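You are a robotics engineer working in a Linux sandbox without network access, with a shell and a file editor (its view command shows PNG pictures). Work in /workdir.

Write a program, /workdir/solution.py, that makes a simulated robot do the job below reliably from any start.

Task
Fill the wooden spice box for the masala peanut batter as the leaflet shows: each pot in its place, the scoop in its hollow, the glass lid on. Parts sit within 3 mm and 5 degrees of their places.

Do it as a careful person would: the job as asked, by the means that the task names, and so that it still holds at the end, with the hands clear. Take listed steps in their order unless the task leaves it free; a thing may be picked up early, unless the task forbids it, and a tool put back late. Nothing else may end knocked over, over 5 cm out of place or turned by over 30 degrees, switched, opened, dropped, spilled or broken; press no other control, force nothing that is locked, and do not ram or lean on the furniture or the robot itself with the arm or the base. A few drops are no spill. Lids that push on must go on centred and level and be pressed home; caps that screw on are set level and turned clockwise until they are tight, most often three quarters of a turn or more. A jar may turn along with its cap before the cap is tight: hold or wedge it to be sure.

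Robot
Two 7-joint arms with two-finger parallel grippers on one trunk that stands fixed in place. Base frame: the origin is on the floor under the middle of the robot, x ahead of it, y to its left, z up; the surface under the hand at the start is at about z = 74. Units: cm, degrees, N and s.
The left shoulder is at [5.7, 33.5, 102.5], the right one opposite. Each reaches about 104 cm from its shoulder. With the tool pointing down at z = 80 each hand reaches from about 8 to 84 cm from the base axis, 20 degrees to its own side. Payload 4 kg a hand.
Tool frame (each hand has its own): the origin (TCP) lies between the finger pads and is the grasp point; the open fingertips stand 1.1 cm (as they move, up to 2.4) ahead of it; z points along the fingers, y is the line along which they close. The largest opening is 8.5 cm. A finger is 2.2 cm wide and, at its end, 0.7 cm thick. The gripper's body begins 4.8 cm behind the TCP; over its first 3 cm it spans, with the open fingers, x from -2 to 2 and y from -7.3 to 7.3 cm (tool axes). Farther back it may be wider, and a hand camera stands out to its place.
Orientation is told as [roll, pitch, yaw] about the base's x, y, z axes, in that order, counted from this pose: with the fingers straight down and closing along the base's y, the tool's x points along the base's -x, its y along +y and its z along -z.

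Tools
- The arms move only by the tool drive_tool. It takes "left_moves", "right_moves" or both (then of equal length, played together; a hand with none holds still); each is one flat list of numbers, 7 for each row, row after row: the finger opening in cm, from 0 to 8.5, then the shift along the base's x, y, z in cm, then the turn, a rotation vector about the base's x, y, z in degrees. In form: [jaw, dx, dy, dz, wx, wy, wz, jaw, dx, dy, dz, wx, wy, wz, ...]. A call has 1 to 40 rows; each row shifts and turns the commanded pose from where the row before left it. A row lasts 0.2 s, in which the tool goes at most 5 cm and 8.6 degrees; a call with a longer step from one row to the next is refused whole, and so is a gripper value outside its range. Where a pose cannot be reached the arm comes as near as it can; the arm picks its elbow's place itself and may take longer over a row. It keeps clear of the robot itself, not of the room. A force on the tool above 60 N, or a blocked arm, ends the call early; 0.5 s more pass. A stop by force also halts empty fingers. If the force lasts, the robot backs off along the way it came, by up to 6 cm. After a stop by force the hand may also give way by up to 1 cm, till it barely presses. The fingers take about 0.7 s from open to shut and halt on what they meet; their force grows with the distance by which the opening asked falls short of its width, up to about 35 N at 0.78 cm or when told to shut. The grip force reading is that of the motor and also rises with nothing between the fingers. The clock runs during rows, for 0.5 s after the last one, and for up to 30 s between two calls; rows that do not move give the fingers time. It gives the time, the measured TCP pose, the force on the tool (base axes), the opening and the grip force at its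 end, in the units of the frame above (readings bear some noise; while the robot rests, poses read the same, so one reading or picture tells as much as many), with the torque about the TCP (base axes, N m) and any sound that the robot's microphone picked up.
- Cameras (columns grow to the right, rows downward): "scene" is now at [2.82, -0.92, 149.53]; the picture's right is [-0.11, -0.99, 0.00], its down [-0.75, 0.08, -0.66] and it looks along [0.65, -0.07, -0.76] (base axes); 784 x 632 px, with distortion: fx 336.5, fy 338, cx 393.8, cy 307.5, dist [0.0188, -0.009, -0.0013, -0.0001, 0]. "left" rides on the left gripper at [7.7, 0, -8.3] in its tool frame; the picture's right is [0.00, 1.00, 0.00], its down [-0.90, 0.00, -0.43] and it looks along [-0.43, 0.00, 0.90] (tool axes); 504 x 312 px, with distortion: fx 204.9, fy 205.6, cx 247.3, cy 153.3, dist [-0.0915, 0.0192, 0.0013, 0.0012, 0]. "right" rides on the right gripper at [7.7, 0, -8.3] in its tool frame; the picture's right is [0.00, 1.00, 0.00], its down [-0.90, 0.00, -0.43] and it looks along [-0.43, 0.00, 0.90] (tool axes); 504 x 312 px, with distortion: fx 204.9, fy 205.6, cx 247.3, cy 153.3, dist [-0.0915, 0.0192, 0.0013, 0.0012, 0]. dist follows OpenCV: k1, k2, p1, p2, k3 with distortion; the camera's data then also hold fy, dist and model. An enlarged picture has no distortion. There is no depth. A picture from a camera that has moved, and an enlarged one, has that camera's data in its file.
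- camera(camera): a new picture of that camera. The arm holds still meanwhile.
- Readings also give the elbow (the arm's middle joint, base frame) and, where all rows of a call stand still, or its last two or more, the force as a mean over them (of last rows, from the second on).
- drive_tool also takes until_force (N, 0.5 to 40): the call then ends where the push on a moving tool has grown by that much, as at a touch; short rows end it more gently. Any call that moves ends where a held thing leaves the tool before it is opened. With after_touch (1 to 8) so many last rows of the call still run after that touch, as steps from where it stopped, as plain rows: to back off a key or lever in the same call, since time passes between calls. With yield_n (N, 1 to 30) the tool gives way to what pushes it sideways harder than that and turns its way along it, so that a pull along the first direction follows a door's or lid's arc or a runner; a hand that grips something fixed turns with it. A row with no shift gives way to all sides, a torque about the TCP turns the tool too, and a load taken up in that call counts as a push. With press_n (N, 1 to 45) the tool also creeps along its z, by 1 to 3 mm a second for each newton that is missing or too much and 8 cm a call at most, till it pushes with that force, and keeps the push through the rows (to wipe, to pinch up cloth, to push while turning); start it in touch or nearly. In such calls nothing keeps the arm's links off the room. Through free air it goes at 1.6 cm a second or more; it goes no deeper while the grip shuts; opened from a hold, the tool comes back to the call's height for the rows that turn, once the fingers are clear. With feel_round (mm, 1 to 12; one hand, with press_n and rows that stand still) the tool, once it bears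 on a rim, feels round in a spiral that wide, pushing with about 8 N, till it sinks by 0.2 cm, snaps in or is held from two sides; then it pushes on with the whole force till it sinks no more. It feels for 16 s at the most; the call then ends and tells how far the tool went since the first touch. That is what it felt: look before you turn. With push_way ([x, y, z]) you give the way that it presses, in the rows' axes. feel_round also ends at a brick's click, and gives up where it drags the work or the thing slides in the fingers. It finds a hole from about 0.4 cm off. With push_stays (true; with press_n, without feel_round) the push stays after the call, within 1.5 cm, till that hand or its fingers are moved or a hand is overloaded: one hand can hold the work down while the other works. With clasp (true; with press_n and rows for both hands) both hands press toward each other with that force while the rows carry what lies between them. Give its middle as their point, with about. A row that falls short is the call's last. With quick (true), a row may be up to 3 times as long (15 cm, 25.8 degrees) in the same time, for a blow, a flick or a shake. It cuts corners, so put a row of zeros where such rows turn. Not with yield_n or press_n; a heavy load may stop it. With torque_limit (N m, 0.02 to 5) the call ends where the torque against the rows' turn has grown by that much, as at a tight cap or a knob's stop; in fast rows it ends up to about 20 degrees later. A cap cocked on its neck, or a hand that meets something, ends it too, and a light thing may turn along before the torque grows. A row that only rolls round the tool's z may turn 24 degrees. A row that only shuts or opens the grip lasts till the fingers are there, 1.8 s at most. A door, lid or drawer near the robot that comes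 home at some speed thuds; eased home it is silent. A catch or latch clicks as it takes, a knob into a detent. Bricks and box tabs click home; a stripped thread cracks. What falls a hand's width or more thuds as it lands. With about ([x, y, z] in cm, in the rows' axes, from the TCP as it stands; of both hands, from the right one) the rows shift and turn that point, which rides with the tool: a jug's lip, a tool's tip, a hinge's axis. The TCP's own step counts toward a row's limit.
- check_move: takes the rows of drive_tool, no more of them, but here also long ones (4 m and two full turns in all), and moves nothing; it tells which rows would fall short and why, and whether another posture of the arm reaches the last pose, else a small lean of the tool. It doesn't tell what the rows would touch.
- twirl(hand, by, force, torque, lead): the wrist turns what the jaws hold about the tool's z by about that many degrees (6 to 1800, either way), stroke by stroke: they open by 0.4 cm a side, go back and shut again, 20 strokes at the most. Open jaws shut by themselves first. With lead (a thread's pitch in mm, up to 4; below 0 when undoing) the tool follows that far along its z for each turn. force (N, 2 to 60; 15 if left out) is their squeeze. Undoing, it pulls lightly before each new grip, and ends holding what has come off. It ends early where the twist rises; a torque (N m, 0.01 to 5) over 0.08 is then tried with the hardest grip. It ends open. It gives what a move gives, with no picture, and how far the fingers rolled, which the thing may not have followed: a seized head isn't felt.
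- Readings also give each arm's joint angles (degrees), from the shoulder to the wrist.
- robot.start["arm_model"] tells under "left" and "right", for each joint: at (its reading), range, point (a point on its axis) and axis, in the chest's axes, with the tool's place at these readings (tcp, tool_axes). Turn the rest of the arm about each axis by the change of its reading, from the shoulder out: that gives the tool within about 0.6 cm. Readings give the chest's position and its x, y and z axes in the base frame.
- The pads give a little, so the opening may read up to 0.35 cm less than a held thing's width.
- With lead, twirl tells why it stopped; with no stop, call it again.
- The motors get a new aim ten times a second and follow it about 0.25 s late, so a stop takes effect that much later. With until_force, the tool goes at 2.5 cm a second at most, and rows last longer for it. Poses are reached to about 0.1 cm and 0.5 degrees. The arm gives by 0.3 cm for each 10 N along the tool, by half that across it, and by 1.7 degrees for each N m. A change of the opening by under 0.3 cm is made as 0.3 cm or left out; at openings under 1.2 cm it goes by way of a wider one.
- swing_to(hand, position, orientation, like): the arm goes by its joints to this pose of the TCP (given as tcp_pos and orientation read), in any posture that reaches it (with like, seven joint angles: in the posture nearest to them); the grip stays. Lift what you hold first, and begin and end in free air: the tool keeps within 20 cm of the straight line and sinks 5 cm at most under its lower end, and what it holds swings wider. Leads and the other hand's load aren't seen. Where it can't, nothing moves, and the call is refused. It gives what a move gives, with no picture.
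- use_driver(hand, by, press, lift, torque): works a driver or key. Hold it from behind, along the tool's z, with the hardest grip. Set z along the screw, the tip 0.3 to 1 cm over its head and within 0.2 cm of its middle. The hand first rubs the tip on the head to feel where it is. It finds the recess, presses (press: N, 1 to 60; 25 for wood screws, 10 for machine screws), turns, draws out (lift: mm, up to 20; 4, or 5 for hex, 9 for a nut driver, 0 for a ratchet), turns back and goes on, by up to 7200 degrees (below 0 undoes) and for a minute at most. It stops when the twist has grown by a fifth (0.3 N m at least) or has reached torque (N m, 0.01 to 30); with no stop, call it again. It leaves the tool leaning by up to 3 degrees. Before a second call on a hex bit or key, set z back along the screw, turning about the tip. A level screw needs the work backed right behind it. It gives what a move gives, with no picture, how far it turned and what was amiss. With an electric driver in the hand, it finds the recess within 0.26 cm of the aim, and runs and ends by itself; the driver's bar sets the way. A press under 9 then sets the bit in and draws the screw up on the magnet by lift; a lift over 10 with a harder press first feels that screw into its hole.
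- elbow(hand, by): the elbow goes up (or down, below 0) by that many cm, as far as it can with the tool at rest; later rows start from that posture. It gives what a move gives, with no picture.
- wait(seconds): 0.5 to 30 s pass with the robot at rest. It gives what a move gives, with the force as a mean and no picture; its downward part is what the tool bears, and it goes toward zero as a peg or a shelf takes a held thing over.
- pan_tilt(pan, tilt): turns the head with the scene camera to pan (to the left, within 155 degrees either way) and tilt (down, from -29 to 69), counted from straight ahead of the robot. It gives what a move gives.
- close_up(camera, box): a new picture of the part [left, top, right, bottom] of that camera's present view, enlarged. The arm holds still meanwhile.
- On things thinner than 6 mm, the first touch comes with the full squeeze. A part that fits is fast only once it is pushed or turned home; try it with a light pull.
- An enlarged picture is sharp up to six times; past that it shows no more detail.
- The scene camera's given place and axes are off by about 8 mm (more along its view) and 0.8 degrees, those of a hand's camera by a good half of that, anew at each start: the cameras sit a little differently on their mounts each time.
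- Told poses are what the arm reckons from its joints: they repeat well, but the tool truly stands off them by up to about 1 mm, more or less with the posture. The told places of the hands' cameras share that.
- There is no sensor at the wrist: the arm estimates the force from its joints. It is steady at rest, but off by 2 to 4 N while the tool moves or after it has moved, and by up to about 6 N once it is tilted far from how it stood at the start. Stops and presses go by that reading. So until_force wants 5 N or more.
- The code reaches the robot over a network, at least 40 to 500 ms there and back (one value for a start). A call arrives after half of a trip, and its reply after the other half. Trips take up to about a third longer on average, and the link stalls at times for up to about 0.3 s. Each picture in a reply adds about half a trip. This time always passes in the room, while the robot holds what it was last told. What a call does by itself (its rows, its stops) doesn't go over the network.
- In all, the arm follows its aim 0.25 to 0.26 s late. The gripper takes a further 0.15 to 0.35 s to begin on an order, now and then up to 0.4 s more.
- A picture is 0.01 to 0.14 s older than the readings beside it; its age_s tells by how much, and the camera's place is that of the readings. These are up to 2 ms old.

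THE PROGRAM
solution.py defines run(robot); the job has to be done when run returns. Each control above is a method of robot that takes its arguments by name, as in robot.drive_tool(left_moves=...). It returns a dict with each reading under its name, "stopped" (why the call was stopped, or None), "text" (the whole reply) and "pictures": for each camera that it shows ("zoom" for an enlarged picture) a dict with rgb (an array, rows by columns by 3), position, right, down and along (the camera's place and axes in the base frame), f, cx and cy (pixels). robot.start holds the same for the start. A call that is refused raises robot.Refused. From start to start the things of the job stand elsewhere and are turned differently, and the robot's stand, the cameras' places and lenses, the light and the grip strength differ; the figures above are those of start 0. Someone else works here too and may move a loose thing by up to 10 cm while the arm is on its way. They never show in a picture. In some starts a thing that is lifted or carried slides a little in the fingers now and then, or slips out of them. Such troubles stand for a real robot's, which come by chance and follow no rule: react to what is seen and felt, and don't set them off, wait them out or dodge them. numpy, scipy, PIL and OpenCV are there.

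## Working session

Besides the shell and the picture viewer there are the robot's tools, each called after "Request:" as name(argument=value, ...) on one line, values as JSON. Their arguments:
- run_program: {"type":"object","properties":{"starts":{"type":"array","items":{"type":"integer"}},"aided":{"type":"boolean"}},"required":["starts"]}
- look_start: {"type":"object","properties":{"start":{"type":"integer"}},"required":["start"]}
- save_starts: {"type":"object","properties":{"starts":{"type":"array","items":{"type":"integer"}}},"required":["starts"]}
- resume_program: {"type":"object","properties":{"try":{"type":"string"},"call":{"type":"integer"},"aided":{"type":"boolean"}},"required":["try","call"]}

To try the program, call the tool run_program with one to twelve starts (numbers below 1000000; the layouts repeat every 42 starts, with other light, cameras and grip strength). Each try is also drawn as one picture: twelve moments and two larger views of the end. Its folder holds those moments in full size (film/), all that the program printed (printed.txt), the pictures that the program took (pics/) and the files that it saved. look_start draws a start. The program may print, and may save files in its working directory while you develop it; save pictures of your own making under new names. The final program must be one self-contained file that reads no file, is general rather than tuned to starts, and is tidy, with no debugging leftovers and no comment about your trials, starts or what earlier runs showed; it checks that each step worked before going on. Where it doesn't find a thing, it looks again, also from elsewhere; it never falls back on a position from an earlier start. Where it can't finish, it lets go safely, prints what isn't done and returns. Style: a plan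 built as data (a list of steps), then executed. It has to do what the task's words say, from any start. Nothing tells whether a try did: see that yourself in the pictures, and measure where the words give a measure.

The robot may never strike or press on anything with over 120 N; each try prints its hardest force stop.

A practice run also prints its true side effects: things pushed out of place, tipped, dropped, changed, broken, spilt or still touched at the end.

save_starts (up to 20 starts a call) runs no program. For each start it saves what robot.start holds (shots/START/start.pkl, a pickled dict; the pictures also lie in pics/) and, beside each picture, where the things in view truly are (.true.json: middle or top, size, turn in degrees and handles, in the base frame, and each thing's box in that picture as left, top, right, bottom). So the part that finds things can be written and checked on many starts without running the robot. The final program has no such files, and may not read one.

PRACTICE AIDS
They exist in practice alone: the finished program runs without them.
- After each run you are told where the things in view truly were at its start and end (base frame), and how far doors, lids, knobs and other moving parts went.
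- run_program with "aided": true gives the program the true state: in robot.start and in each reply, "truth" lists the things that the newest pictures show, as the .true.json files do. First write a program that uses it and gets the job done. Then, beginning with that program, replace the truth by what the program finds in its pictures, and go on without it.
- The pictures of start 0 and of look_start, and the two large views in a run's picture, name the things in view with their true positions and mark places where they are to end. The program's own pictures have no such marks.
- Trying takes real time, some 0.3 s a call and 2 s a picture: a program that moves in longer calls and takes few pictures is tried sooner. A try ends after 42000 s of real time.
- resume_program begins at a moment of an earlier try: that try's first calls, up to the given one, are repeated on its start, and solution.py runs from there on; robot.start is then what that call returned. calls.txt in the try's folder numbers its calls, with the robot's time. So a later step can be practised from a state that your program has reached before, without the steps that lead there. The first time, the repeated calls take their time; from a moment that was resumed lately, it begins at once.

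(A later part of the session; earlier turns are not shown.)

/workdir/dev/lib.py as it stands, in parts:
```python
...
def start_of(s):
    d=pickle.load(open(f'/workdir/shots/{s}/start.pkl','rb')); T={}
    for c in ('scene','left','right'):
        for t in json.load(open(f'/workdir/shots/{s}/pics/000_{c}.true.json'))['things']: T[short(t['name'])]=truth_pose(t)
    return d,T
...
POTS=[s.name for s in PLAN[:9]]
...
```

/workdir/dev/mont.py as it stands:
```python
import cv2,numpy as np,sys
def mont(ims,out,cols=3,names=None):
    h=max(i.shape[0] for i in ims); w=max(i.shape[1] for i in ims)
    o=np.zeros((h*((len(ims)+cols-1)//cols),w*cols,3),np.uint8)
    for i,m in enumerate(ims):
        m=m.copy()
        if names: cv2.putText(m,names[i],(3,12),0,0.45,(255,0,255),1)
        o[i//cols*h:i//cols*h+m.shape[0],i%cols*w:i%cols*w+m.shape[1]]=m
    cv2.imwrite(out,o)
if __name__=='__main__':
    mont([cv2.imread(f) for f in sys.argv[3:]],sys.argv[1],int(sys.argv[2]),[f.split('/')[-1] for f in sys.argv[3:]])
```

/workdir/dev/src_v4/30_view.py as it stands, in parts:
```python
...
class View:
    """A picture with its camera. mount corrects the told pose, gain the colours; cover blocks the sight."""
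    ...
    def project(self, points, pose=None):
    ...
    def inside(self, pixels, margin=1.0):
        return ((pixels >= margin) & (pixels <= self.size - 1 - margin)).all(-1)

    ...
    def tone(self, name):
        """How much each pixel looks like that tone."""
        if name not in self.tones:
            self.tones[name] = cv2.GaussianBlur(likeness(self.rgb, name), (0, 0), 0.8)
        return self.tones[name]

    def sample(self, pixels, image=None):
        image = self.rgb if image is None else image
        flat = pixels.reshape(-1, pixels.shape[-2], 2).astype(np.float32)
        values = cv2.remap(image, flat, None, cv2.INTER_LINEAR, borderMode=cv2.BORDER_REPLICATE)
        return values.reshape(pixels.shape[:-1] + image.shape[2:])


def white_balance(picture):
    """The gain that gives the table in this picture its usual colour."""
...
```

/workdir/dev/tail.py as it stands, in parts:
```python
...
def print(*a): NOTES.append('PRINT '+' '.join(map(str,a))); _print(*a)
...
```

Request:
run_program(starts=[49,51,53,56], aided=true)

```text
start 49: the program ran to its end; ended at 1955 s after 1122 calls; force stops 0; side effects: spice rock salt on the floor; picture: runs/016_start49/film.png
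truly, at the start (base frame, cm): wooden spice box middle [73.2, -7.7, 75.6], turned -94.0 degrees; red chilli pot middle [57.7, 27.3, 77.3], turned -94.0 degrees; white salt pot middle [65.1, 13.2, 77.3], turned -44.0 degrees; green mint pot middle [59.2, -34.4, 77.3], turned -102.0 degrees; blue cumin pot middle [80.0, 23.2, 77.3], turned -99.0 degrees; yellow turmeric pot middle [61.3, -55.3, 76.5], turned 40.0 degrees; black pepper pot middle [70.6, 27.4, 77.3], turned 123.0 degrees; pink rock salt pot middle [58.4, -43.8, 77.3], turned -33.0 degrees; purple carom pot middle [82.1, 11.2, 77.3], turned -91.0 degrees; orange chaat pot middle [73.2, 19.7, 77.3], turned -93.0 degrees; wooden scoop middle [51.3, 13.5, 74.8], turned -103.0 degrees; glass lid middle [74.1, -36.0, 78.0], turned 0.0 degrees; lid tray middle [69.7, -36.0, 74.7], turned -90.0 degrees; spice tray middle [70.2, 19.7, 74.7], turned -91.0 degrees
truly, at the end (base frame, cm): wooden spice box middle [73.2, -7.7, 75.6], turned -94.0 degrees; red chilli pot middle [82.3, -1.4, 77.1], turned -4.0 degrees; white salt pot middle [81.8, -7.4, 79.1], turned -94.0 degrees; green mint pot middle [81.2, -15.0, 77.1], turned 176.0 degrees; blue cumin pot middle [75.5, -1.1, 77.1], turned -95.0 degrees; yellow turmeric pot middle [75.0, -7.8, 77.1], turned -4.0 degrees; black pepper pot middle [74.6, -14.6, 77.1], turned -94.0 degrees; pink rock salt pot middle [56.9, 8.8, 2.5], turned -26.0 degrees; purple carom pot middle [68.2, -7.3, 77.1], turned -94.0 degrees; orange chaat pot middle [68.9, -0.6, 78.1], turned -4.0 degrees; wooden scoop middle [59.3, -1.2, 74.8], turned -107.0 degrees; glass lid middle [73.9, -9.8, 81.9], turned -106.0 degrees; lid tray middle [69.9, -35.9, 74.7], turned -90.0 degrees
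lse
pink: the pink is not where it seemed to be
pink: the pink is nowhere to be seen
purple: CHAOS row 6
   examine purple true [67.3, -1.0, 79.6] -103.0 tilt 90 | got ([67.2, -1.2, 79.5], 76, 91, True)
   hand over True
   examine purple true [58.4, -27.2, 77.3] -91.0 tilt 0 | got ([58.5, -27.6, 77.2], 88, 7, False)
purple: it has turned in the fingers
   examine purple true [59.5, 11.7, 77.3] -91.0 tilt 0 | got ([59.5, 11.8, 77.4], 90, 6, False)
orange: CHAOS row 8
   examine orange true [69.3, -1.0, 79.1] -54.0 tilt 59 | got ([69.3, -1.2, 79.1], 70, 58, False)
   examine orange true [69.3, -1.0, 79.1] -54.0 tilt 59 | got ([69.3, -1.2, 79.2], -54, 59, False)
orange: neither arm can bring it to its place
   examine orange true [69.3, -1.0, 79.1] -54.0 tilt 59 | got ([69.3, -1.2, 79.1], -54, 59, False)
orange: neither arm can bring it to its place
   examine orange true [69.3, -1.0, 79.1] -54.0 tilt 59 | got ([69.3, -1.2, 79.2], -54, 59, False)
orange: neither arm can bring it to its place
   examine orange true [69.3, -1.0, 79.1] -54.0 tilt 59 | got ([69.3, -1.2, 79.2], 69, 59, False)
orange: neither arm can bring it to its place
scoop: CHAOS row 5
   examine scoop true [59.3, -1.2, 74.8] -107.0 tilt 0 | got ([59.2, -1.4, 74.8], -108, 4, False)
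   examine scoop true [59.3, -1.2, 74.8] -107.0 tilt 0 | got ([59.2, -1.4, 74.8], -108, 4, False)
scoop: neither arm can bring it to its place
   examine scoop true [59.3, -1.2, 74.8] -107.0 tilt 0 | got ([59.2, -1.4, 74.8], -108, 5, False)
scoop: neither arm can bring it to its place
   examine scoop true [59.3, -1.2, 74.8] -107.0 tilt 0 | got ([59.2, -1.4, 74.8], -108, 4, False)
scoop: neither arm can bring it to its place
   examine scoop true [59.3, -1.2, 74.8] -107.0 tilt 0 | got ([59.2, -1.4, 74.9], -108, 5, False)
scoop: neither arm can bring it to its place
lid: CHAOS row 12
   examine lid true [73.2, -12.7, 81.8] 72.0 tilt 17 | got ([73.2, -12.9, 81.6], 162, 18, False)
lid: something is in the way over its place
   examine lid true [74.0, -12.2, 81.6] 69.0 tilt 16 | got ([74.0, -12.4, 81.4], -21, 16, False)
lid: it has turned in the fingers
   examine lid true [73.9, -36.3, 78.0] 175.0 tilt 0 | got ([73.8, -36.3, 77.9], -95, 0, False)
lid: it has turned in the fingers
   examine lid true [73.5, -11.0, 81.9] -105.0 tilt 16 | got ([73.5, -11.2, 81.7], -16, 16, False)
lid: something is in the way over its place
bad ['white', 'pink', 'orange', 'scoop', 'lid']
calls 1122 clock 1955.1 cpu 323 feels -7 aligns -4

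start 51: the program ran to its end; ended at 1236 s after 600 calls; force stops 0; side effects: spice carom on the floor; picture: runs/016_start51/film.png
truly, at the start (base frame, cm): wooden spice box middle [71.7, -17.5, 75.6], turned -90.0 degrees; red chilli pot middle [53.8, -11.8, 76.5], turned 103.0 degrees; white salt pot middle [62.7, 8.2, 77.3], turned -13.0 degrees; green mint pot middle [50.1, -30.7, 76.5], turned -173.0 degrees; blue cumin pot middle [77.1, 19.9, 77.3], turned 22.0 degrees; yellow turmeric pot middle [58.2, -49.1, 77.3], turned 64.0 degrees; black pepper pot middle [56.8, 21.0, 77.3], turned 97.0 degrees; pink rock salt pot middle [71.7, -68.4, 76.5], turned -155.0 degrees; purple carom pot middle [53.7, -21.9, 76.5], turned -163.0 degrees; orange chaat pot middle [71.1, 10.3, 77.3], turned -99.0 degrees; wooden scoop middle [56.2, 10.2, 75.6], turned -97.0 degrees; glass lid middle [74.1, -46.0, 78.0], turned 0.0 degrees; spice tray middle [68.1, 10.7, 74.7], turned -97.0 degrees; lid tray middle [69.7, -46.0, 74.7], turned -90.0 degrees
truly, at the end (base frame, cm): wooden spice box middle [71.8, -17.5, 75.6], turned -90.0 degrees; red chilli pot middle [80.4, -10.7, 77.1], turned 90.0 degrees; white salt pot middle [80.4, -17.5, 77.1], turned 0.0 degrees; green mint pot middle [80.4, -24.3, 77.1], turned -90.0 degrees; blue cumin pot middle [73.6, -10.6, 77.1], turned 90.0 degrees; yellow turmeric pot middle [73.6, -17.4, 77.1], turned 90.0 degrees; black pepper pot middle [73.6, -24.3, 77.1], turned -90.0 degrees; pink rock salt pot middle [66.8, -10.7, 77.1], turned -90.0 degrees; purple carom pot middle [35.6, -66.1, 2.4], turned -85.0 degrees; orange chaat pot middle [66.7, -24.2, 77.1], turned 0.0 degrees; wooden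 scoop middle [57.8, -9.5, 74.8], turned -93.0 degrees; glass lid middle [71.7, -17.5, 79.2], turned 90.0 degrees; lid tray middle [69.7, -46.1, 74.7], turned -90.0 degrees
red: CHAOS row 8
   examine red true [68.1, -11.2, 79.7] 51.0 tilt 3 | got ([68.1, -11.1, 79.5], 52, 5, False)
white: CHAOS row 4
   examine white true [69.7, -1.3, 77.6] -7.0 tilt 10 | got ([69.6, -1.3, 77.7], 83, 10, False)
green: CHAOS row 11
   examine green true [76.8, -24.6, 79.7] -101.0 tilt 0 | got ([76.8, -24.5, 79.9], 78, 0, False)
blue: CHAOS row 11
   examine blue true [73.1, -10.6, 79.3] -1.0 tilt 26 | got ([73.1, -10.6, 79.3], -1, 26, False)
yellow: CHAOS row 9
   examine yellow true [69.6, -25.4, 79.7] 81.0 tilt 0 | got ([69.6, -25.4, 79.8], 81, 1, False)
black: CHAOS row 12
   examine black true [66.6, -10.7, 78.1] 90.0 tilt 42 | got ([66.6, -10.6, 78.1], 90, 41, False)
pink: CHAOS row 20
   examine pink true [67.1, -13.0, 79.7] -94.0 tilt 0 | got ([67.1, -13.0, 79.7], -4, 0, False)
purple: CHAOS row 0
   examine purple true [35.6, -66.1, 2.4] -85.0 tilt 90 | got False
purple: the purple is not where it seemed to be
   examine purple true [35.6, -66.1, 2.4] -85.0 tilt 90 | got False
purple: the purple is not where it seemed to be
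purple: the purple is nowhere to be seen
   examine purple true [35.6, -66.1, 2.4] -85.0 tilt 90 | got False
purple: the purple is not where it seemed to be
orange: CHAOS row 1
   examine orange true [72.9, 9.0, 77.3] -88.0 tilt 0 | got ([72.9, 8.9, 77.2], 2, 2, False)
scoop: CHAOS row 7
   examine scoop true [57.8, -9.5, 74.8] -93.0 tilt 179 | got ([57.7, -9.5, 74.9], -93, 178, True)
scoop: neither arm can bring it to its place
scoop: neither arm can bring it to its place
scoop: neither arm can bring it to its place
scoop: neither arm can bring it to its place
lid: CHAOS row 5
   examine lid true [73.4, -35.6, 81.1] 34.0 tilt 11 | got ([73.3, -35.5, 81.1], 125, 12, False)
bad ['purple', 'scoop']
calls 600 clock 1235.7 cpu 126 feels 2 aligns -3

start 53: the program ran to its end; ended at 1114 s after 658 calls; force stops 0; side effects: none; picture: runs/016_start53/film.png
truly, at the start (base frame, cm): wooden spice box middle [72.8, -17.5, 75.6], turned -89.0 degrees; red chilli pot middle [79.8, 17.0, 77.3], turned 113.0 degrees; white salt pot middle [72.7, 2.6, 77.3], turned -87.0 degrees; green mint pot middle [55.0, -24.3, 76.5], turned 97.0 degrees; blue cumin pot middle [79.7, 8.2, 77.3], turned -23.0 degrees; yellow turmeric pot middle [58.8, -43.2, 77.3], turned 134.0 degrees; black pepper pot middle [57.8, 16.9, 77.3], turned -23.0 degrees; pink rock salt pot middle [55.6, -67.4, 76.5], turned -34.0 degrees; purple carom pot middle [55.0, -9.3, 76.5], turned 71.0 degrees; orange chaat pot middle [72.7, 11.0, 77.3], turned -92.0 degrees; wooden scoop middle [63.0, 4.4, 75.6], turned -176.0 degrees; glass lid middle [74.9, -45.6, 78.0], turned 0.0 degrees; spice tray middle [69.7, 11.0, 74.7], turned -90.0 degrees; lid tray middle [70.5, -45.6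, 74.7], turned -90.0 degrees
truly, at the end (base frame, cm): wooden spice box middle [72.8, -17.5, 75.6], turned -89.0 degrees; red chilli pot middle [81.3, -10.5, 77.1], turned -178.0 degrees; white salt pot middle [81.4, -17.2, 77.1], turned -179.0 degrees; green mint pot middle [81.6, -24.2, 77.1], turned 1.0 degrees; blue cumin pot middle [74.4, -10.6, 77.1], turned 1.0 degrees; yellow turmeric pot middle [74.6, -17.4, 77.1], turned 2.0 degrees; black pepper pot middle [74.7, -24.3, 77.1], turned -89.0 degrees; pink rock salt pot middle [67.8, -10.8, 77.1], turned 1.0 degrees; purple carom pot middle [67.8, -17.7, 77.1], turned -179.0 degrees; orange chaat pot middle [68.0, -24.3, 77.1], turned 1.0 degrees; wooden scoop middle [63.4, -17.7, 77.4], turned -89.0 degrees; glass lid middle [72.8, -17.5, 79.2], turned 92.0 degrees; lid tray middle [70.5, -45.6, 74.7], turned -90.0 degrees
red: CHAOS row 5
   examine red true [80.7, 1.7, 77.3] 100.0 tilt 0 | got ([80.9, 1.5, 77.2], 10, 2, False)
white: CHAOS row 5
   examine white true [73.4, -3.9, 77.6] -90.0 tilt 103 | got ([73.4, -4.1, 77.7], 29, 102, True)
   hand over True
   examine white true [65.2, 10.7, 77.3] -135.0 tilt 0 | got ([65.4, 10.6, 77.4], -136, 1, False)
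green: CHAOS row 9
   examine green true [72.9, -24.5, 79.7] 36.0 tilt 0 | got ([72.9, -24.6, 79.8], 36, 1, False)
blue: CHAOS row 6
   examine blue true [75.5, -4.7, 77.2] 1.0 tilt 65 | got ([75.7, -5.0, 77.1], 1, 65, True)
   hand over True
   examine blue true [72.5, 2.4, 77.3] 3.0 tilt 0 | got ([72.8, 2.2, 77.3], 3, 5, False)
yellow: CHAOS row 2
   examine yellow true [61.3, -44.1, 77.2] 11.0 tilt 90 | got ([61.3, -44.3, 77.3], 11, 90, True)
   hand over True
   examine yellow true [65.1, 10.3, 77.3] 0.0 tilt 0 | got ([65.2, 10.1, 77.3], -1, 2, False)
black: CHAOS row 3
   examine black true [60.6, 10.0, 77.3] -43.0 tilt 0 | got ([60.9, 9.8, 77.2], 46, 1, False)
pink: CHAOS row 21
   examine pink true [67.2, -10.8, 78.6] 1.0 tilt 22 | got ([67.1, -10.9, 78.6], 91, 20, False)
purple: CHAOS row 5
   examine purple true [68.3, -18.0, 79.1] 78.0 tilt 50 | got ([68.4, -18.2, 79.1], 77, 50, False)
orange: CHAOS row 14
   examine orange true [67.5, -24.4, 78.6] 1.0 tilt 21 | got ([67.5, -24.4, 78.5], 1, 22, False)
scoop: CHAOS row 7
   examine scoop true [62.8, -10.0, 78.0] -112.0 tilt 0 | got ([62.8, -10.1, 78.1], -112, 6, False)
lid: CHAOS row 5
   examine lid true [74.1, -33.6, 81.3] 39.0 tilt 12 | got ([74.1, -33.7, 81.2], -50, 12, False)
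bad []
calls 658 clock 1113.8 cpu 129 feels 0 aligns 0

start 56: the program ran to its end; ended at 1126 s after 687 calls; force stops 0; side effects: none; picture: runs/016_start56/film.png
truly, at the start (base frame, cm): wooden spice box middle [73.6, -17.3, 75.6], turned -90.0 degrees; red chilli pot middle [78.9, 19.3, 77.3], turned 10.0 degrees; white salt pot middle [78.7, -0.2, 77.3], turned -119.0 degrees; green mint pot middle [57.7, -37.6, 77.3], turned -89.0 degrees; blue cumin pot middle [77.7, 9.8, 77.3], turned 9.0 degrees; yellow turmeric pot middle [57.7, -54.4, 77.3], turned -93.0 degrees; black pepper pot middle [72.9, 30.5, 76.5], turned 11.0 degrees; pink rock salt pot middle [57.7, -46.0, 77.3], turned -88.0 degrees; purple carom pot middle [58.2, 8.9, 77.3], turned 147.0 degrees; orange chaat pot middle [71.3, 9.7, 77.3], turned -90.0 degrees; wooden scoop middle [55.2, -18.4, 74.8], turned -94.0 degrees; glass lid middle [74.1, -46.0, 78.0], turned 0.0 degrees; spice tray middle [68.3, 9.6, 74.7], turned -88.0 degrees; lid tray middle [69.7, -46.0, 74.7], turned -90.0 degrees
truly, at the end (base frame, cm): wooden spice box middle [73.6, -17.3, 75.6], turned -90.0 degrees; red chilli pot middle [85.5, 7.8, 77.6], turned -45.0 degrees; white salt pot middle [82.2, -17.3, 77.1], turned 1.0 degrees; green mint pot middle [82.2, -24.0, 77.1], turned -90.0 degrees; blue cumin pot middle [75.3, -10.5, 77.1], turned 1.0 degrees; yellow turmeric pot middle [75.4, -17.3, 77.1], turned -179.0 degrees; black pepper pot middle [75.5, -24.1, 77.1], turned 0.0 degrees; pink rock salt pot middle [68.6, -10.5, 77.1], turned -89.0 degrees; purple carom pot middle [68.5, -17.3, 77.1], turned 180.0 degrees; orange chaat pot middle [68.6, -24.1, 77.1],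 turned -90.0 degrees; wooden scoop middle [64.0, -17.3, 77.4], turned -90.0 degrees; glass lid middle [73.7, -17.3, 79.2], turned 90.0 degrees; lid tray middle [69.7, -46.0, 74.7], turned -90.0 degrees
red: CHAOS row 6
   examine red true [85.4, 7.8, 77.6] -45.0 tilt 106 | got ([85.4, 7.9, 77.6], 50, 105, True)
red: neither arm can bring it to its place
red: neither arm can bring it to its place
red: neither arm can bring it to its place
red: neither arm can bring it to its place
white: CHAOS row 3
   examine white true [79.6, 2.4, 77.3] 143.0 tilt 180 | got ([79.6, 2.5, 77.4], 53, 180, True)
white: the left arm did not get where it was sent (stopped in row 5 (left hand): the arm was blocked; the commanded pose is now the measured one)
   examine white true [57.5, 0.4, 77.3] 90.0 tilt 0 | got ([57.5, 0.5, 77.4], -179, 2, False)
green: CHAOS row 7
   examine green true [70.3, -30.6, 78.8] -23.0 tilt 55 | got ([70.3, -30.5, 78.8], 38, 55, False)
blue: CHAOS row 2
   examine blue true [76.9, 2.3, 77.3] 6.0 tilt 0 | got ([76.9, 2.5, 77.3], 6, 2, False)
yellow: CHAOS row 15
   examine yellow true [75.4, -17.3, 78.1] -90.0 tilt 47 | got ([75.5, -17.3, 78.0], 0, 48, False)
yellow: the fingers met something on the way down
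   examine yellow true [75.4, -17.3, 78.1] -90.0 tilt 47 | got ([75.5, -17.3, 77.9], 0, 47, False)
   examine black true [72.9, 30.5, 76.5] 11.0 tilt 0 | got ([72.8, 30.7, 76.5], 12, 4, False)
black: CHAOS row 7
   examine black true [68.1, -16.2, 79.6] -21.0 tilt 90 | got ([68.1, -16.2, 79.7], 79, 91, True)
   hand over True
   examine black true [57.4, 0.5, 77.3] 0.0 tilt 0 | got ([57.4, 0.6, 77.4], 0, 2, False)
pink: CHAOS row 12
   examine pink true [68.5, -10.7, 79.4] -104.0 tilt 25 | got ([68.5, -10.6, 79.5], 77, 26, False)
purple: CHAOS row 4
   examine purple true [62.5, -1.9, 77.6] 161.0 tilt 7 | got ([62.5, -1.7, 77.7], 71, 6, False)
orange: CHAOS row 3
   examine orange true [70.5, -0.6, 77.3] -61.0 tilt 0 | got ([70.5, -0.5, 77.3], 29, 2, False)
scoop: CHAOS row 1
   examine scoop true [58.7, -18.8, 74.8] -87.0 tilt 0 | got ([58.7, -18.7, 74.8], -86, 3, False)
lid: CHAOS row 12
   examine lid true [74.3, -19.3, 81.0] 85.0 tilt 11 | got ([74.2, -19.2, 80.8], -5, 11, False)
bad ['red']
calls 687 clock 1125.6 cpu 136 feels 6 aligns -1
```

```bash
cd /workdir; head -24 runs/016_start49/printed.txt | cut -c1-200; n=$(grep -n "PRINT white: the left arm did not" runs/016_start56/notes.txt | cut -d: -f1); sed -n "$((n-12)),$((n+8))p" runs/016_start56/notes.txt | cut -c1-260
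```

```text
red: CHAOS row 14
   examine red true [88.1, 0.2, 77.6] -1.0 tilt 148 | got ([88.0, 0.2, 77.7], -1, 149, True)
   hand over True
   examine red true [60.0, 19.4, 77.3] -90.0 tilt 0 | got ([59.9, 19.3, 77.3], 90, 2, False)
white: CHAOS row 10
   examine white true [82.1, -7.5, 79.1] -94.0 tilt 44 | got ([82.1, -7.6, 79.2], 86, 44, False)
   examine white true [82.1, -7.5, 79.1] -94.0 tilt 44 | got ([82.1, -7.6, 79.2], -22, 44, False)
white: neither arm can bring it to its place
   examine white true [82.1, -7.5, 79.1] -94.0 tilt 44 | got ([82.1, -7.6, 79.2], 86, 44, False)
white: neither arm can bring it to its place
   examine white true [82.1, -7.5, 79.1] -94.0 tilt 44 | got ([82.1, -7.6, 79.2], -23, 44, False)
white: neither arm can bring it to its place
   examine white true [82.1, -7.5, 79.1] -94.0 tilt 44 | got ([82.1, -7.6, 79.2], -22, 44, False)
white: neither arm can bring it to its place
green: CHAOS row 10
   examine green true [77.4, -20.5, 77.5] 178.0 tilt 64 | got ([77.3, -20.6, 77.6], 86, 65, True)
   hand over False
   examine green true [62.5, 14.5, 77.2] -180.0 tilt 90 | got ([62.5, 14.4, 77.2], 90, 91, True)
green: it is not upright yet
   hand over True
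   examine green true [67.0, 12.1, 77.3] -135.0 tilt 0 | got ([67.1, 11.9, 77.3], 43, 1, False)
blue: CHAOS row 3
   examine blue true [73.8, 14.3, 77.2] -74.0 tilt 90 | got ([73.9, 14.0, 77.2], 15, 91, True)
   hand over True
109 drive l 16 feel<descend<take 177.5 [79.16, 2.74, 80.11] [0.4, 24.9, 143.8] w 7.29 0.0 F [1.0, 0.4, -0.3]  
110 PIC 59 left white take<relay
      merit white 1.89 [79.51, 2.51, 74.8, -0.25, 0.31, -36.5]
111 drive l 3 set_jaw<take<relay 179.4 [79.14, 2.74, 80.14] [0.3, 24.9, 143.8] w 4.79 37.8 F [0.1, 0.5, -1.3]  
112 drive l 7 move<take<relay 181.4 [79.11, 2.8, 87.63] [0.4, 24.9, 143.8] w 4.79 38.0 F [0.2, 1.1, -2.2]  
115 drive l 21 move<hand_over<_hand_over 186.5 [60.03, 0.05, 93.0] [90.2, 15.2, -179.7] w 4.79 37.6 F [-0.2, 1.3, -1.4]  
116 drive r 36 move<hand_over<_hand_over 196.4 [58.61, -15.82, 92.47] [90.1, -14.6, -0.2] w 6.27 0.0 F [-1.1, -0.1, 0.6]  
117 drive r 23 feel<hand_over<_hand_over 201.6 [58.58, -5.66, 92.5] [90.1, -15.1, 0.0] w 6.27 0.0 F [-0.4, -1.4, 0.1]  
118 drive r 3 set_jaw<hand_over<_hand_over 203.4 [58.52, -5.66, 92.56] [90.2, -15.2, -0.1] w 4.79 37.0 F [-0.7, -1.2, 1.3]  
119 drive l 3 set_jaw<hand_over<_hand_over 205.0 [60.03, 0.03, 92.99] [90.0, 15.2, -179.7] w 6.27 0.1 F [0.4, 1.5, -0.7]  
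120 drive l 10 move<hand_over<_hand_over 207.5 [60.04, 9.98, 93.0] [90.0, 15.1, 180.0] w 6.27 0.0 F [0.7, 2.4, -0.3]  
121 drive l 17 move<hand_over<_hand_over 208.9 [57.48, 16.06, 94.54] [77.4, 13.5, -176.4] w 6.27 0.1 F [-0.1, 1.9, -0.9] stopped in row 5 (left hand): the arm was blocked; the commanded pose  ['the left upper arm leant on something, up to 22 N', 'stops so far:
PRINT white: the left arm did not get where it was sent (stopped in row 5 (left hand): the arm was blocked; the commanded pose is now the measured one)
122 drive r 23 move<set_down<let_go 214.8 [57.51, -0.03, 87.47] [0.0, 24.9, -89.8] w 4.79 37.1 F [-0.3, -1.0, 1.0]  ['the left upper arm leant on something, up to 4 N', 'stops so far: 1']
123 drive r 19 feel<set_down<let_go 219.2 [57.54, -0.02, 80.29] [0.0, 24.8, -89.7] w 4.79 36.9 F [0.4, -0.6, 1.5] stopped in row 19 (right hand): the force on the tool changed by as mu ['the left upper arm leant on something, up to 4 N', 'stops so far: 1']
124 drive r 3 set_jaw<release<set_down 220.8 [57.54, -0.03, 80.3] [0.0, 24.8, -89.7] w 5.48 0.1 F [0.8, -0.7, 1.6]  ['the left upper arm leant on something, up to 4 N', 'stops so far: 1']
125 drive r 7 rise<release<set_down 222.7 [57.49, 0.02, 87.33] [0.1, 24.8, -89.7] w 5.48 0.1 F [0.8, -0.4, -0.6]  ['stops so far: 1']
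126 drive r 11 go_to_rest<clear_for<examine 225.6 [51.06, -4.18, 97.08] [0.0, 10.3, -147.7] w 5.48 0.0 F [-0.9, 0.1, 0.3]  ['the left upper arm leant on something, up to 4 N', 'stops so far: 1']
127 swing r 0 go_to_rest<clear_for<examine 229.4 [41.93, -54.1, 104.04] [-0.1, 5.2, 154.9] w 5.48 0.1 F [0.6, 2.1, 1.5]  ['the left upper arm leant on something, up to 5 N', 'stops so far: 1']
128 drive l 16 move<examine<_ex 233.2 [53.18, 3.33, 97.19] [0.0, 25.1, 147.2] w 8.48 0.0 F [1.5, 1.5, -2.3]  ['stops so far: 1']
129 PIC 60 left white examine<_ex
```

View /workdir/runs/016_start49/film.png

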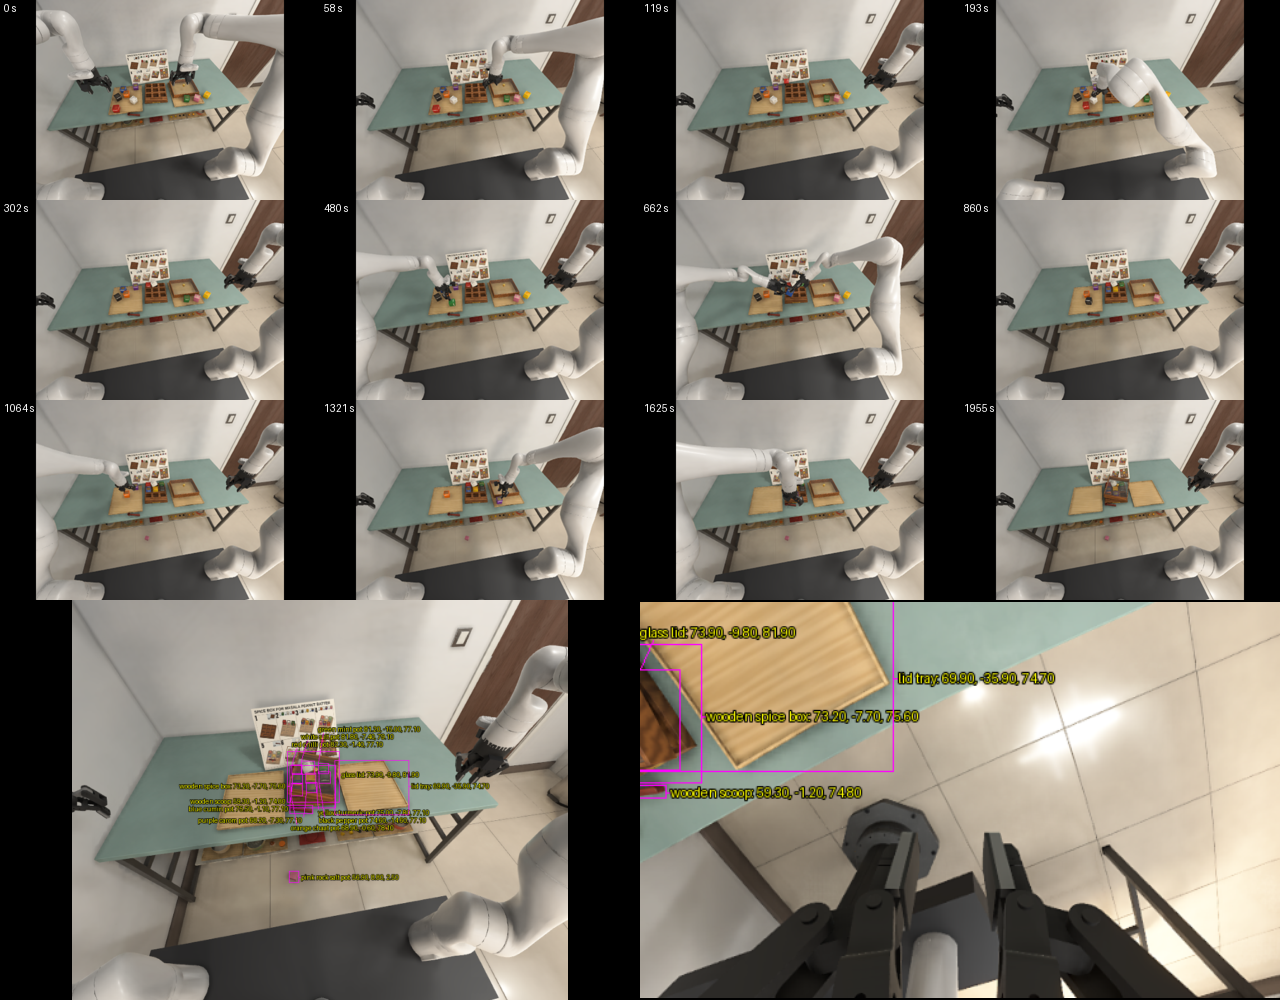

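```bash
cd /workdir; sed -n 113,123p runs/016_start56/calls.txt | cut -c1-200; grep -l "leant" runs/*/notes.txt; cat > /workdir/solution.py <<'E'
import numpy as np
def run(robot):
    r=robot.start
    for k in ('left_tcp_pos','left_elbow','left_joint angles','right_tcp_pos','right_elbow','right_joint angles'): print(k,r[k])
    for side in ('left','right'):
        r=robot.elbow(hand=side,by=60); print(side,r[side+'_elbow'],r[side+'_joint angles'],r[side+'_tcp_pos'],r['text'][-300:])
E
```

```text
113 181.7 s check_move
114 181.7 s check_move
115 186.5 s drive_tool
116 196.4 s drive_tool
117 201.6 s drive_tool
118 203.4 s drive_tool
119 205.0 s drive_tool
120 207.5 s drive_tool
121 208.9 s drive_tool
122 214.8 s drive_tool
123 219.2 s drive_tool
runs/016_start56/notes.txt
```

Request:
resume_program(try="016_start56", call=120, aided=true)

```text
start 56: the program crashed; ended at 208 s after 1 calls; force stops 0; side effects: spice salt is still touched; picture: runs/017_start56/film.png
truly, at the start (base frame, cm): wooden spice box middle [73.6, -17.3, 75.6], turned -90.0 degrees; red chilli pot middle [78.9, 19.3, 77.3], turned 10.0 degrees; white salt pot middle [78.7, -0.2, 77.3], turned -119.0 degrees; green mint pot middle [57.7, -37.6, 77.3], turned -89.0 degrees; blue cumin pot middle [77.7, 9.8, 77.3], turned 9.0 degrees; yellow turmeric pot middle [57.7, -54.4, 77.3], turned -93.0 degrees; black pepper pot middle [72.9, 30.5, 76.5], turned 11.0 degrees; pink rock salt pot middle [57.7, -46.0, 77.3], turned -88.0 degrees; purple carom pot middle [58.2, 8.9, 77.3], turned 147.0 degrees; orange chaat pot middle [71.3, 9.7, 77.3], turned -90.0 degrees; wooden scoop middle [55.2, -18.4, 74.8], turned -94.0 degrees; glass lid middle [74.1, -46.0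, 78.0], turned 0.0 degrees; spice tray middle [68.3, 9.6, 74.7], turned -88.0 degrees; lid tray middle [69.7, -46.0, 74.7], turned -90.0 degrees
truly, at the end (base frame, cm): wooden spice box middle [73.6, -17.3, 75.6], turned -90.0 degrees; red chilli pot middle [85.4, 7.8, 77.6], turned -45.0 degrees; white salt pot middle [59.4, -2.8, 92.6], turned 155.0 degrees; green mint pot middle [57.7, -37.6, 77.3], turned -89.0 degrees; blue cumin pot middle [77.7, 9.8, 77.3], turned 9.0 degrees; yellow turmeric pot middle [57.7, -54.4, 77.3], turned -93.0 degrees; black pepper pot middle [72.9, 30.5, 76.5], turned 11.0 degrees; pink rock salt pot middle [57.7, -46.0, 77.3], turned -88.0 degrees; purple carom pot middle [58.2, 8.9, 77.3], turned 147.0 degrees; orange chaat pot middle [71.3, 9.7, 77.3], turned -90.0 degrees; wooden scoop middle [55.2, -18.4, 74.8], turned -94.0 degrees; glass lid middle [74.1, -46.0, 78.0], turned 0.0 degrees; spice tray middle [68.3, 9.6, 74.7], turned -88.0 degrees
left_tcp_pos [60.04, 10.0, 93.0]
left_elbow [38.2, 59.9, 105.31]
left_joint angles [-38.7, 86.9, -65.0, 81.8, -26.6, 53.3, 45.9]
right_tcp_pos [58.57, -5.67, 92.47]
right_elbow [39.6, -58.22, 105.11]
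right_joint angles [-35.7, 87.2, -64.8, 86.0, 149.4, -47.1, 50.3]
Traceback (most recent call last):
  File "solution.py", line 6, in run
    r=robot.elbow(hand=side,by=60); print(side,r[side+'_elbow'],r[side+'_joint angles'],r[side+'_tcp_pos'],r['text'][-300:])
Refused: 60 is not a number from -40 to 40
```

```bash
cd /workdir; cat > /workdir/solution.py <<'E'
import numpy as np
def run(robot):
    r=robot.start
    for k in ('left_tcp_pos','left_elbow','left_joint angles','right_tcp_pos','right_elbow','right_joint angles'): print(k,r[k])
    print(r['text'][-600:])
    r=robot.pan_tilt(pan=70,tilt=50); robot.camera(camera='scene')
    for side in ('left','right'):
        r=robot.elbow(hand=side,by=40); print(side,r[side+'_elbow'],r[side+'_joint angles'],r[side+'_tcp_pos'],r['text'][-300:])
E
```

```text
(no output)
```

Request:
resume_program(try="016_start56", call=121, aided=true)

```text
start 56: the program ran to its end; ended at 217 s after 4 calls; force stops 0; side effects: spice salt is still touched; picture: runs/018_start56/film.png
truly, at the start (base frame, cm): wooden spice box middle [73.6, -17.3, 75.6], turned -90.0 degrees; red chilli pot middle [78.9, 19.3, 77.3], turned 10.0 degrees; white salt pot middle [78.7, -0.2, 77.3], turned -119.0 degrees; green mint pot middle [57.7, -37.6, 77.3], turned -89.0 degrees; blue cumin pot middle [77.7, 9.8, 77.3], turned 9.0 degrees; yellow turmeric pot middle [57.7, -54.4, 77.3], turned -93.0 degrees; black pepper pot middle [72.9, 30.5, 76.5], turned 11.0 degrees; pink rock salt pot middle [57.7, -46.0, 77.3], turned -88.0 degrees; purple carom pot middle [58.2, 8.9, 77.3], turned 147.0 degrees; orange chaat pot middle [71.3, 9.7, 77.3], turned -90.0 degrees; wooden scoop middle [55.2, -18.4, 74.8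], turned -94.0 degrees; glass lid middle [74.1, -46.0, 78.0], turned 0.0 degrees; spice tray middle [68.3, 9.6, 74.7], turned -88.0 degrees; lid tray middle [69.7, -46.0, 74.7], turned -90.0 degrees
truly, at the end (base frame, cm): wooden spice box middle [73.6, -17.3, 75.6], turned -90.0 degrees; red chilli pot middle [85.4, 7.8, 77.6], turned -45.0 degrees; white salt pot middle [59.4, -2.8, 92.7], turned 155.0 degrees; green mint pot middle [57.7, -37.6, 77.3], turned -89.0 degrees; blue cumin pot middle [77.7, 9.8, 77.3], turned 9.0 degrees; yellow turmeric pot middle [57.7, -54.4, 77.3], turned -93.0 degrees; black pepper pot middle [72.9, 30.5, 76.5], turned 11.0 degrees; pink rock salt pot middle [57.7, -46.0, 77.3], turned -88.0 degrees; purple carom pot middle [58.2, 8.9, 77.3], turned 147.0 degrees; orange chaat pot middle [71.3, 9.7, 77.3], turned -90.0 degrees; wooden scoop middle [55.2, -18.4, 74.8], turned -94.0 degrees; glass lid middle [74.1, -46.0, 78.0], turned 0.0 degrees; spice tray middle [68.3, 9.6, 74.7], turned -88.0 degrees
left_tcp_pos [57.48, 16.06, 94.54]
left_elbow [32.0, 63.6, 115.11]
left_joint angles [-48.4, 73.3, -62.5, 94.7, -27.2, 45.0, 40.9]
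right_tcp_pos [58.56, -5.66, 92.47]
right_elbow [39.6, -58.22, 105.11]
right_joint angles [-35.7, 87.2, -64.8, 86.0, 149.4, -47.1, 50.3]
[90.1, -15.1, 0.0]
right_force: [0.7, -0.2, -0.8]
right_moment: [0.12, 0.18, 0.26]
right_gripper_width: 4.79
right_gripper_force: 36.4
right_joint angles: [-35.7, 87.2, -64.8, 86.0, 149.4, -47.1, 50.3]
right_elbow: [39.6, -58.22, 105.11]
left joints allow a turn about the tool's z of: [210.0, -240.0]
the left upper arm leant on something, up to 22 N
chest position: [-0.02, -0.01, 102.48]
chest axes: [[1.0, 0.0, 0.0], [0.0, 1.0, 0.0002], [0.0, -0.0002, 1.0]]
head pan, tilt: [-6.6, 48.7]
stops so far: 1
stopped in row 5 (left hand): the arm was blocked; the commanded pose is now the measured one
left [37.29, 45.6, 127.6] [-21.0, 53.4, -9.1, 95.8, -72.0, 78.2, 71.2] [57.48, 16.03, 94.52] ight_gripper_width: 4.79
right_gripper_force: 37.2
right_joint angles: [-35.7, 87.2, -64.8, 86.1, 149.4, -47.2, 50.3]
right_elbow: [39.62, -58.3, 105.11]
chest position: [-0.01, 0.01, 102.48]
chest axes: [[1.0, 0.0, 0.0], [0.0, 1.0, 0.0], [0.0, 0.0, 1.0]]
head pan, tilt: [69.9, 50.0]
stops so far: 1
right [43.49, -41.1, 119.7] [-11.3, 66.0, -12.3, 87.1, 100.7, -83.0, 76.4] [58.58, -5.66, 92.52] ngles: [-11.3, 66.0, -12.3, 87.1, 100.7, -83.0, 76.4]
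right_elbow: [43.49, -41.1, 119.7]
right hand out of reach, approached as far as the arm can: row 1
chest position: [-0.01, 0.01, 102.48]
chest axes: [[1.0, 0.0, 0.0], [0.0, 1.0, 0.0], [0.0, 0.0, 1.0]]
head pan, tilt: [69.9, 50.0]
stops so far: 1
```

```bash
cd /workdir; ls runs/018_start56/pics | head; python - <<'E'
import cv2,glob,numpy as np
f=sorted(glob.glob('/workdir/runs/018_start56/pics/*scene.png')); print(f)
cv2.imwrite('/tmp/v.png',np.hstack([cv2.imread(x) for x in f[-2:]]))
E
```

```text
150_scene.json
150_scene.png
['/workdir/runs/018_start56/pics/150_scene.png']
```

View /tmp/v.png

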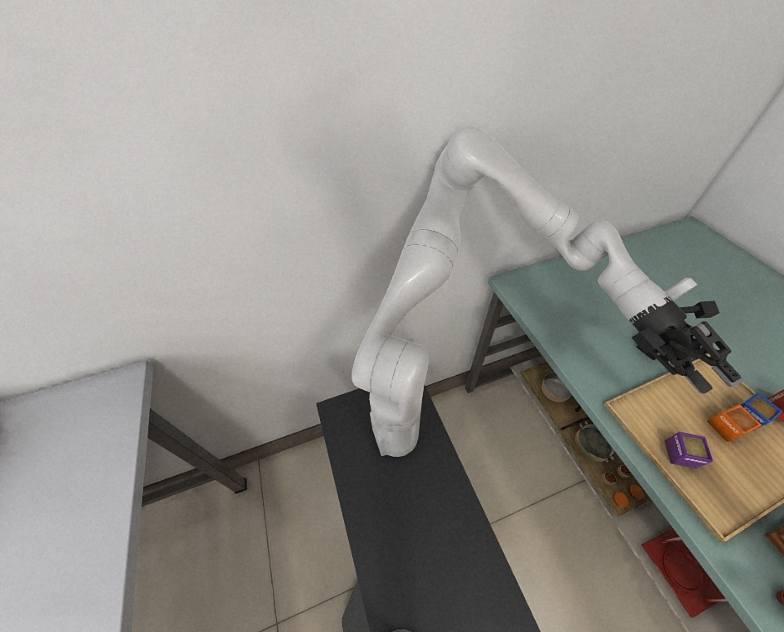

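```bash
cd /workdir/dev; ls ../shots; cat > w1.py <<'E'
from lib import *
import os
for s in sorted(map(int,os.listdir('/workdir/shots'))):
    d,T=start_of(s); p=d['pictures']['scene']; v=View(p,gain=white_balance(p))
    out=[]
    for x in (60,85):
        ys=np.arange(-130,130,.5); P=np.stack([ys*0+x,ys,ys*0+74],1); uv=v.project(P)
        a=v.sample(uv[None],v.tone('table'))[0]*v.inside(uv)
        a=np.convolve(a>.5,np.ones(7)/7,'same')>.7; out+=[ys[a].min(),ys[a].max()]
    py=[T[n][1,3] for n in POTS+['scoop'] if n in T]
    print(s,out,'box y %.0f'%T['box'][1,3],'parts %.0f %.0f'%(min(py),max(py)))
E
python w1.py
```

```text
0
1
10
11
12
13
14
15
16
17
18
19
2
20
21
22
23
24
25
26
27
28
29
3
4
5
6
7
8
9
0 [np.float64(-91.5), np.float64(77.5), np.float64(-91.0), np.float64(77.5)] box y -9 parts -60 41
1 [np.float64(-91.0), np.float64(68.5), np.float64(-91.0), np.float64(75.5)] box y -5 parts -59 29
2 [np.float64(-101.0), np.float64(67.0), np.float64(-101.0), np.float64(67.0)] box y -18 parts -54 37
3 [np.float64(-95.5), np.float64(72.0), np.float64(-95.5), np.float64(72.0)] box y -14 parts -49 44
4 [np.float64(-90.0), np.float64(72.0), np.float64(-90.5), np.float64(77.0)] box y -6 parts -59 40
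5 [np.float64(-101.0), np.float64(66.0), np.float64(-101.0), np.float64(66.0)] box y -17 parts -69 35
6 [np.float64(-92.0), np.float64(74.0), np.float64(-92.0), np.float64(74.5)] box y -6 parts -46 41
7 [np.float64(-91.0), np.float64(72.0), np.float64(-91.5), np.float64(76.5)] box y -8 parts -55 27
8 [np.float64(-91.5), np.float64(75.5), np.float64(-91.0), np.float64(76.0)] box y -7 parts -55 41
9 [np.float64(-101.0), np.float64(67.0), np.float64(-102.0), np.float64(67.0)] box y -18 parts -68 21
10 [np.float64(-93.5), np.float64(74.5), np.float64(-94.5), np.float64(75.0)] box y -10 parts -40 32
11 [np.float64(-103.0), np.float64(62.5), np.float64(-103.0), np.float64(68.5)] box y -18 parts -67 17
12 [np.float64(-92.0), np.float64(76.5), np.float64(-92.0), np.float64(77.0)] box y -10 parts -44 38
13 [np.float64(-95.5), np.float64(72.0), np.float64(-96.0), np.float64(72.0)] box y -12 parts -51 35
14 [np.float64(-99.5), np.float64(67.0), np.float64(-99.5), np.float64(67.0)] box y -17 parts -54 30
15 [np.float64(-93.0), np.float64(70.5), np.float64(-92.5), np.float64(70.0)] box y -12 parts -64 46
16 [np.float64(-90.5), np.float64(79.5), np.float64(-91.0), np.float64(79.5)] box y -8 parts -46 51
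17 [np.float64(-83.0), np.float64(84.5), np.float64(-83.0), np.float64(85.0)] box y 4 parts -45 42
18 [np.float64(-96.5), np.float64(67.5), np.float64(-96.0), np.float64(67.0)] box y -19 parts -56 38
19 [np.float64(-101.0), np.float64(68.5), np.float64(-101.0), np.float64(69.0)] box y -20 parts -54 30
20 [np.float64(-96.5), np.float64(71.0), np.float64(-97.0), np.float64(71.5)] box y -13 parts -50 24
21 [np.float64(-98.0), np.float64(64.5), np.float64(-97.5), np.float64(64.5)] box y -16 parts -54 34
22 [np.float64(-97.5), np.float64(68.5), np.float64(-99.0), np.float64(69.0)] box y -16 parts -54 21
23 [np.float64(-89.5), np.float64(79.0), np.float64(-89.5), np.float64(79.5)] box y -6 parts -45 42
24 [np.float64(-92.0), np.float64(76.0), np.float64(-91.5), np.float64(76.5)] box y -8 parts -56 53
25 [np.float64(-99.0), np.float64(67.5), np.float64(-99.0), np.float64(68.0)] box y -18 parts -64 34
26 [np.float64(-79.5), np.float64(89.5), np.float64(-79.0), np.float64(89.5)] box y 2 parts -44 58
27 [np.float64(-97.5), np.float64(69.0), np.float64(-97.0), np.float64(69.0)] box y -12 parts -59 43
28 [np.float64(-83.5), np.float64(78.0), np.float64(-89.5), np.float64(78.0)] box y -9 parts -44 45
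29 [np.float64(-94.5), np.float64(69.0), np.float64(-96.5), np.float64(69.0)] box y -12 parts -63 39
```

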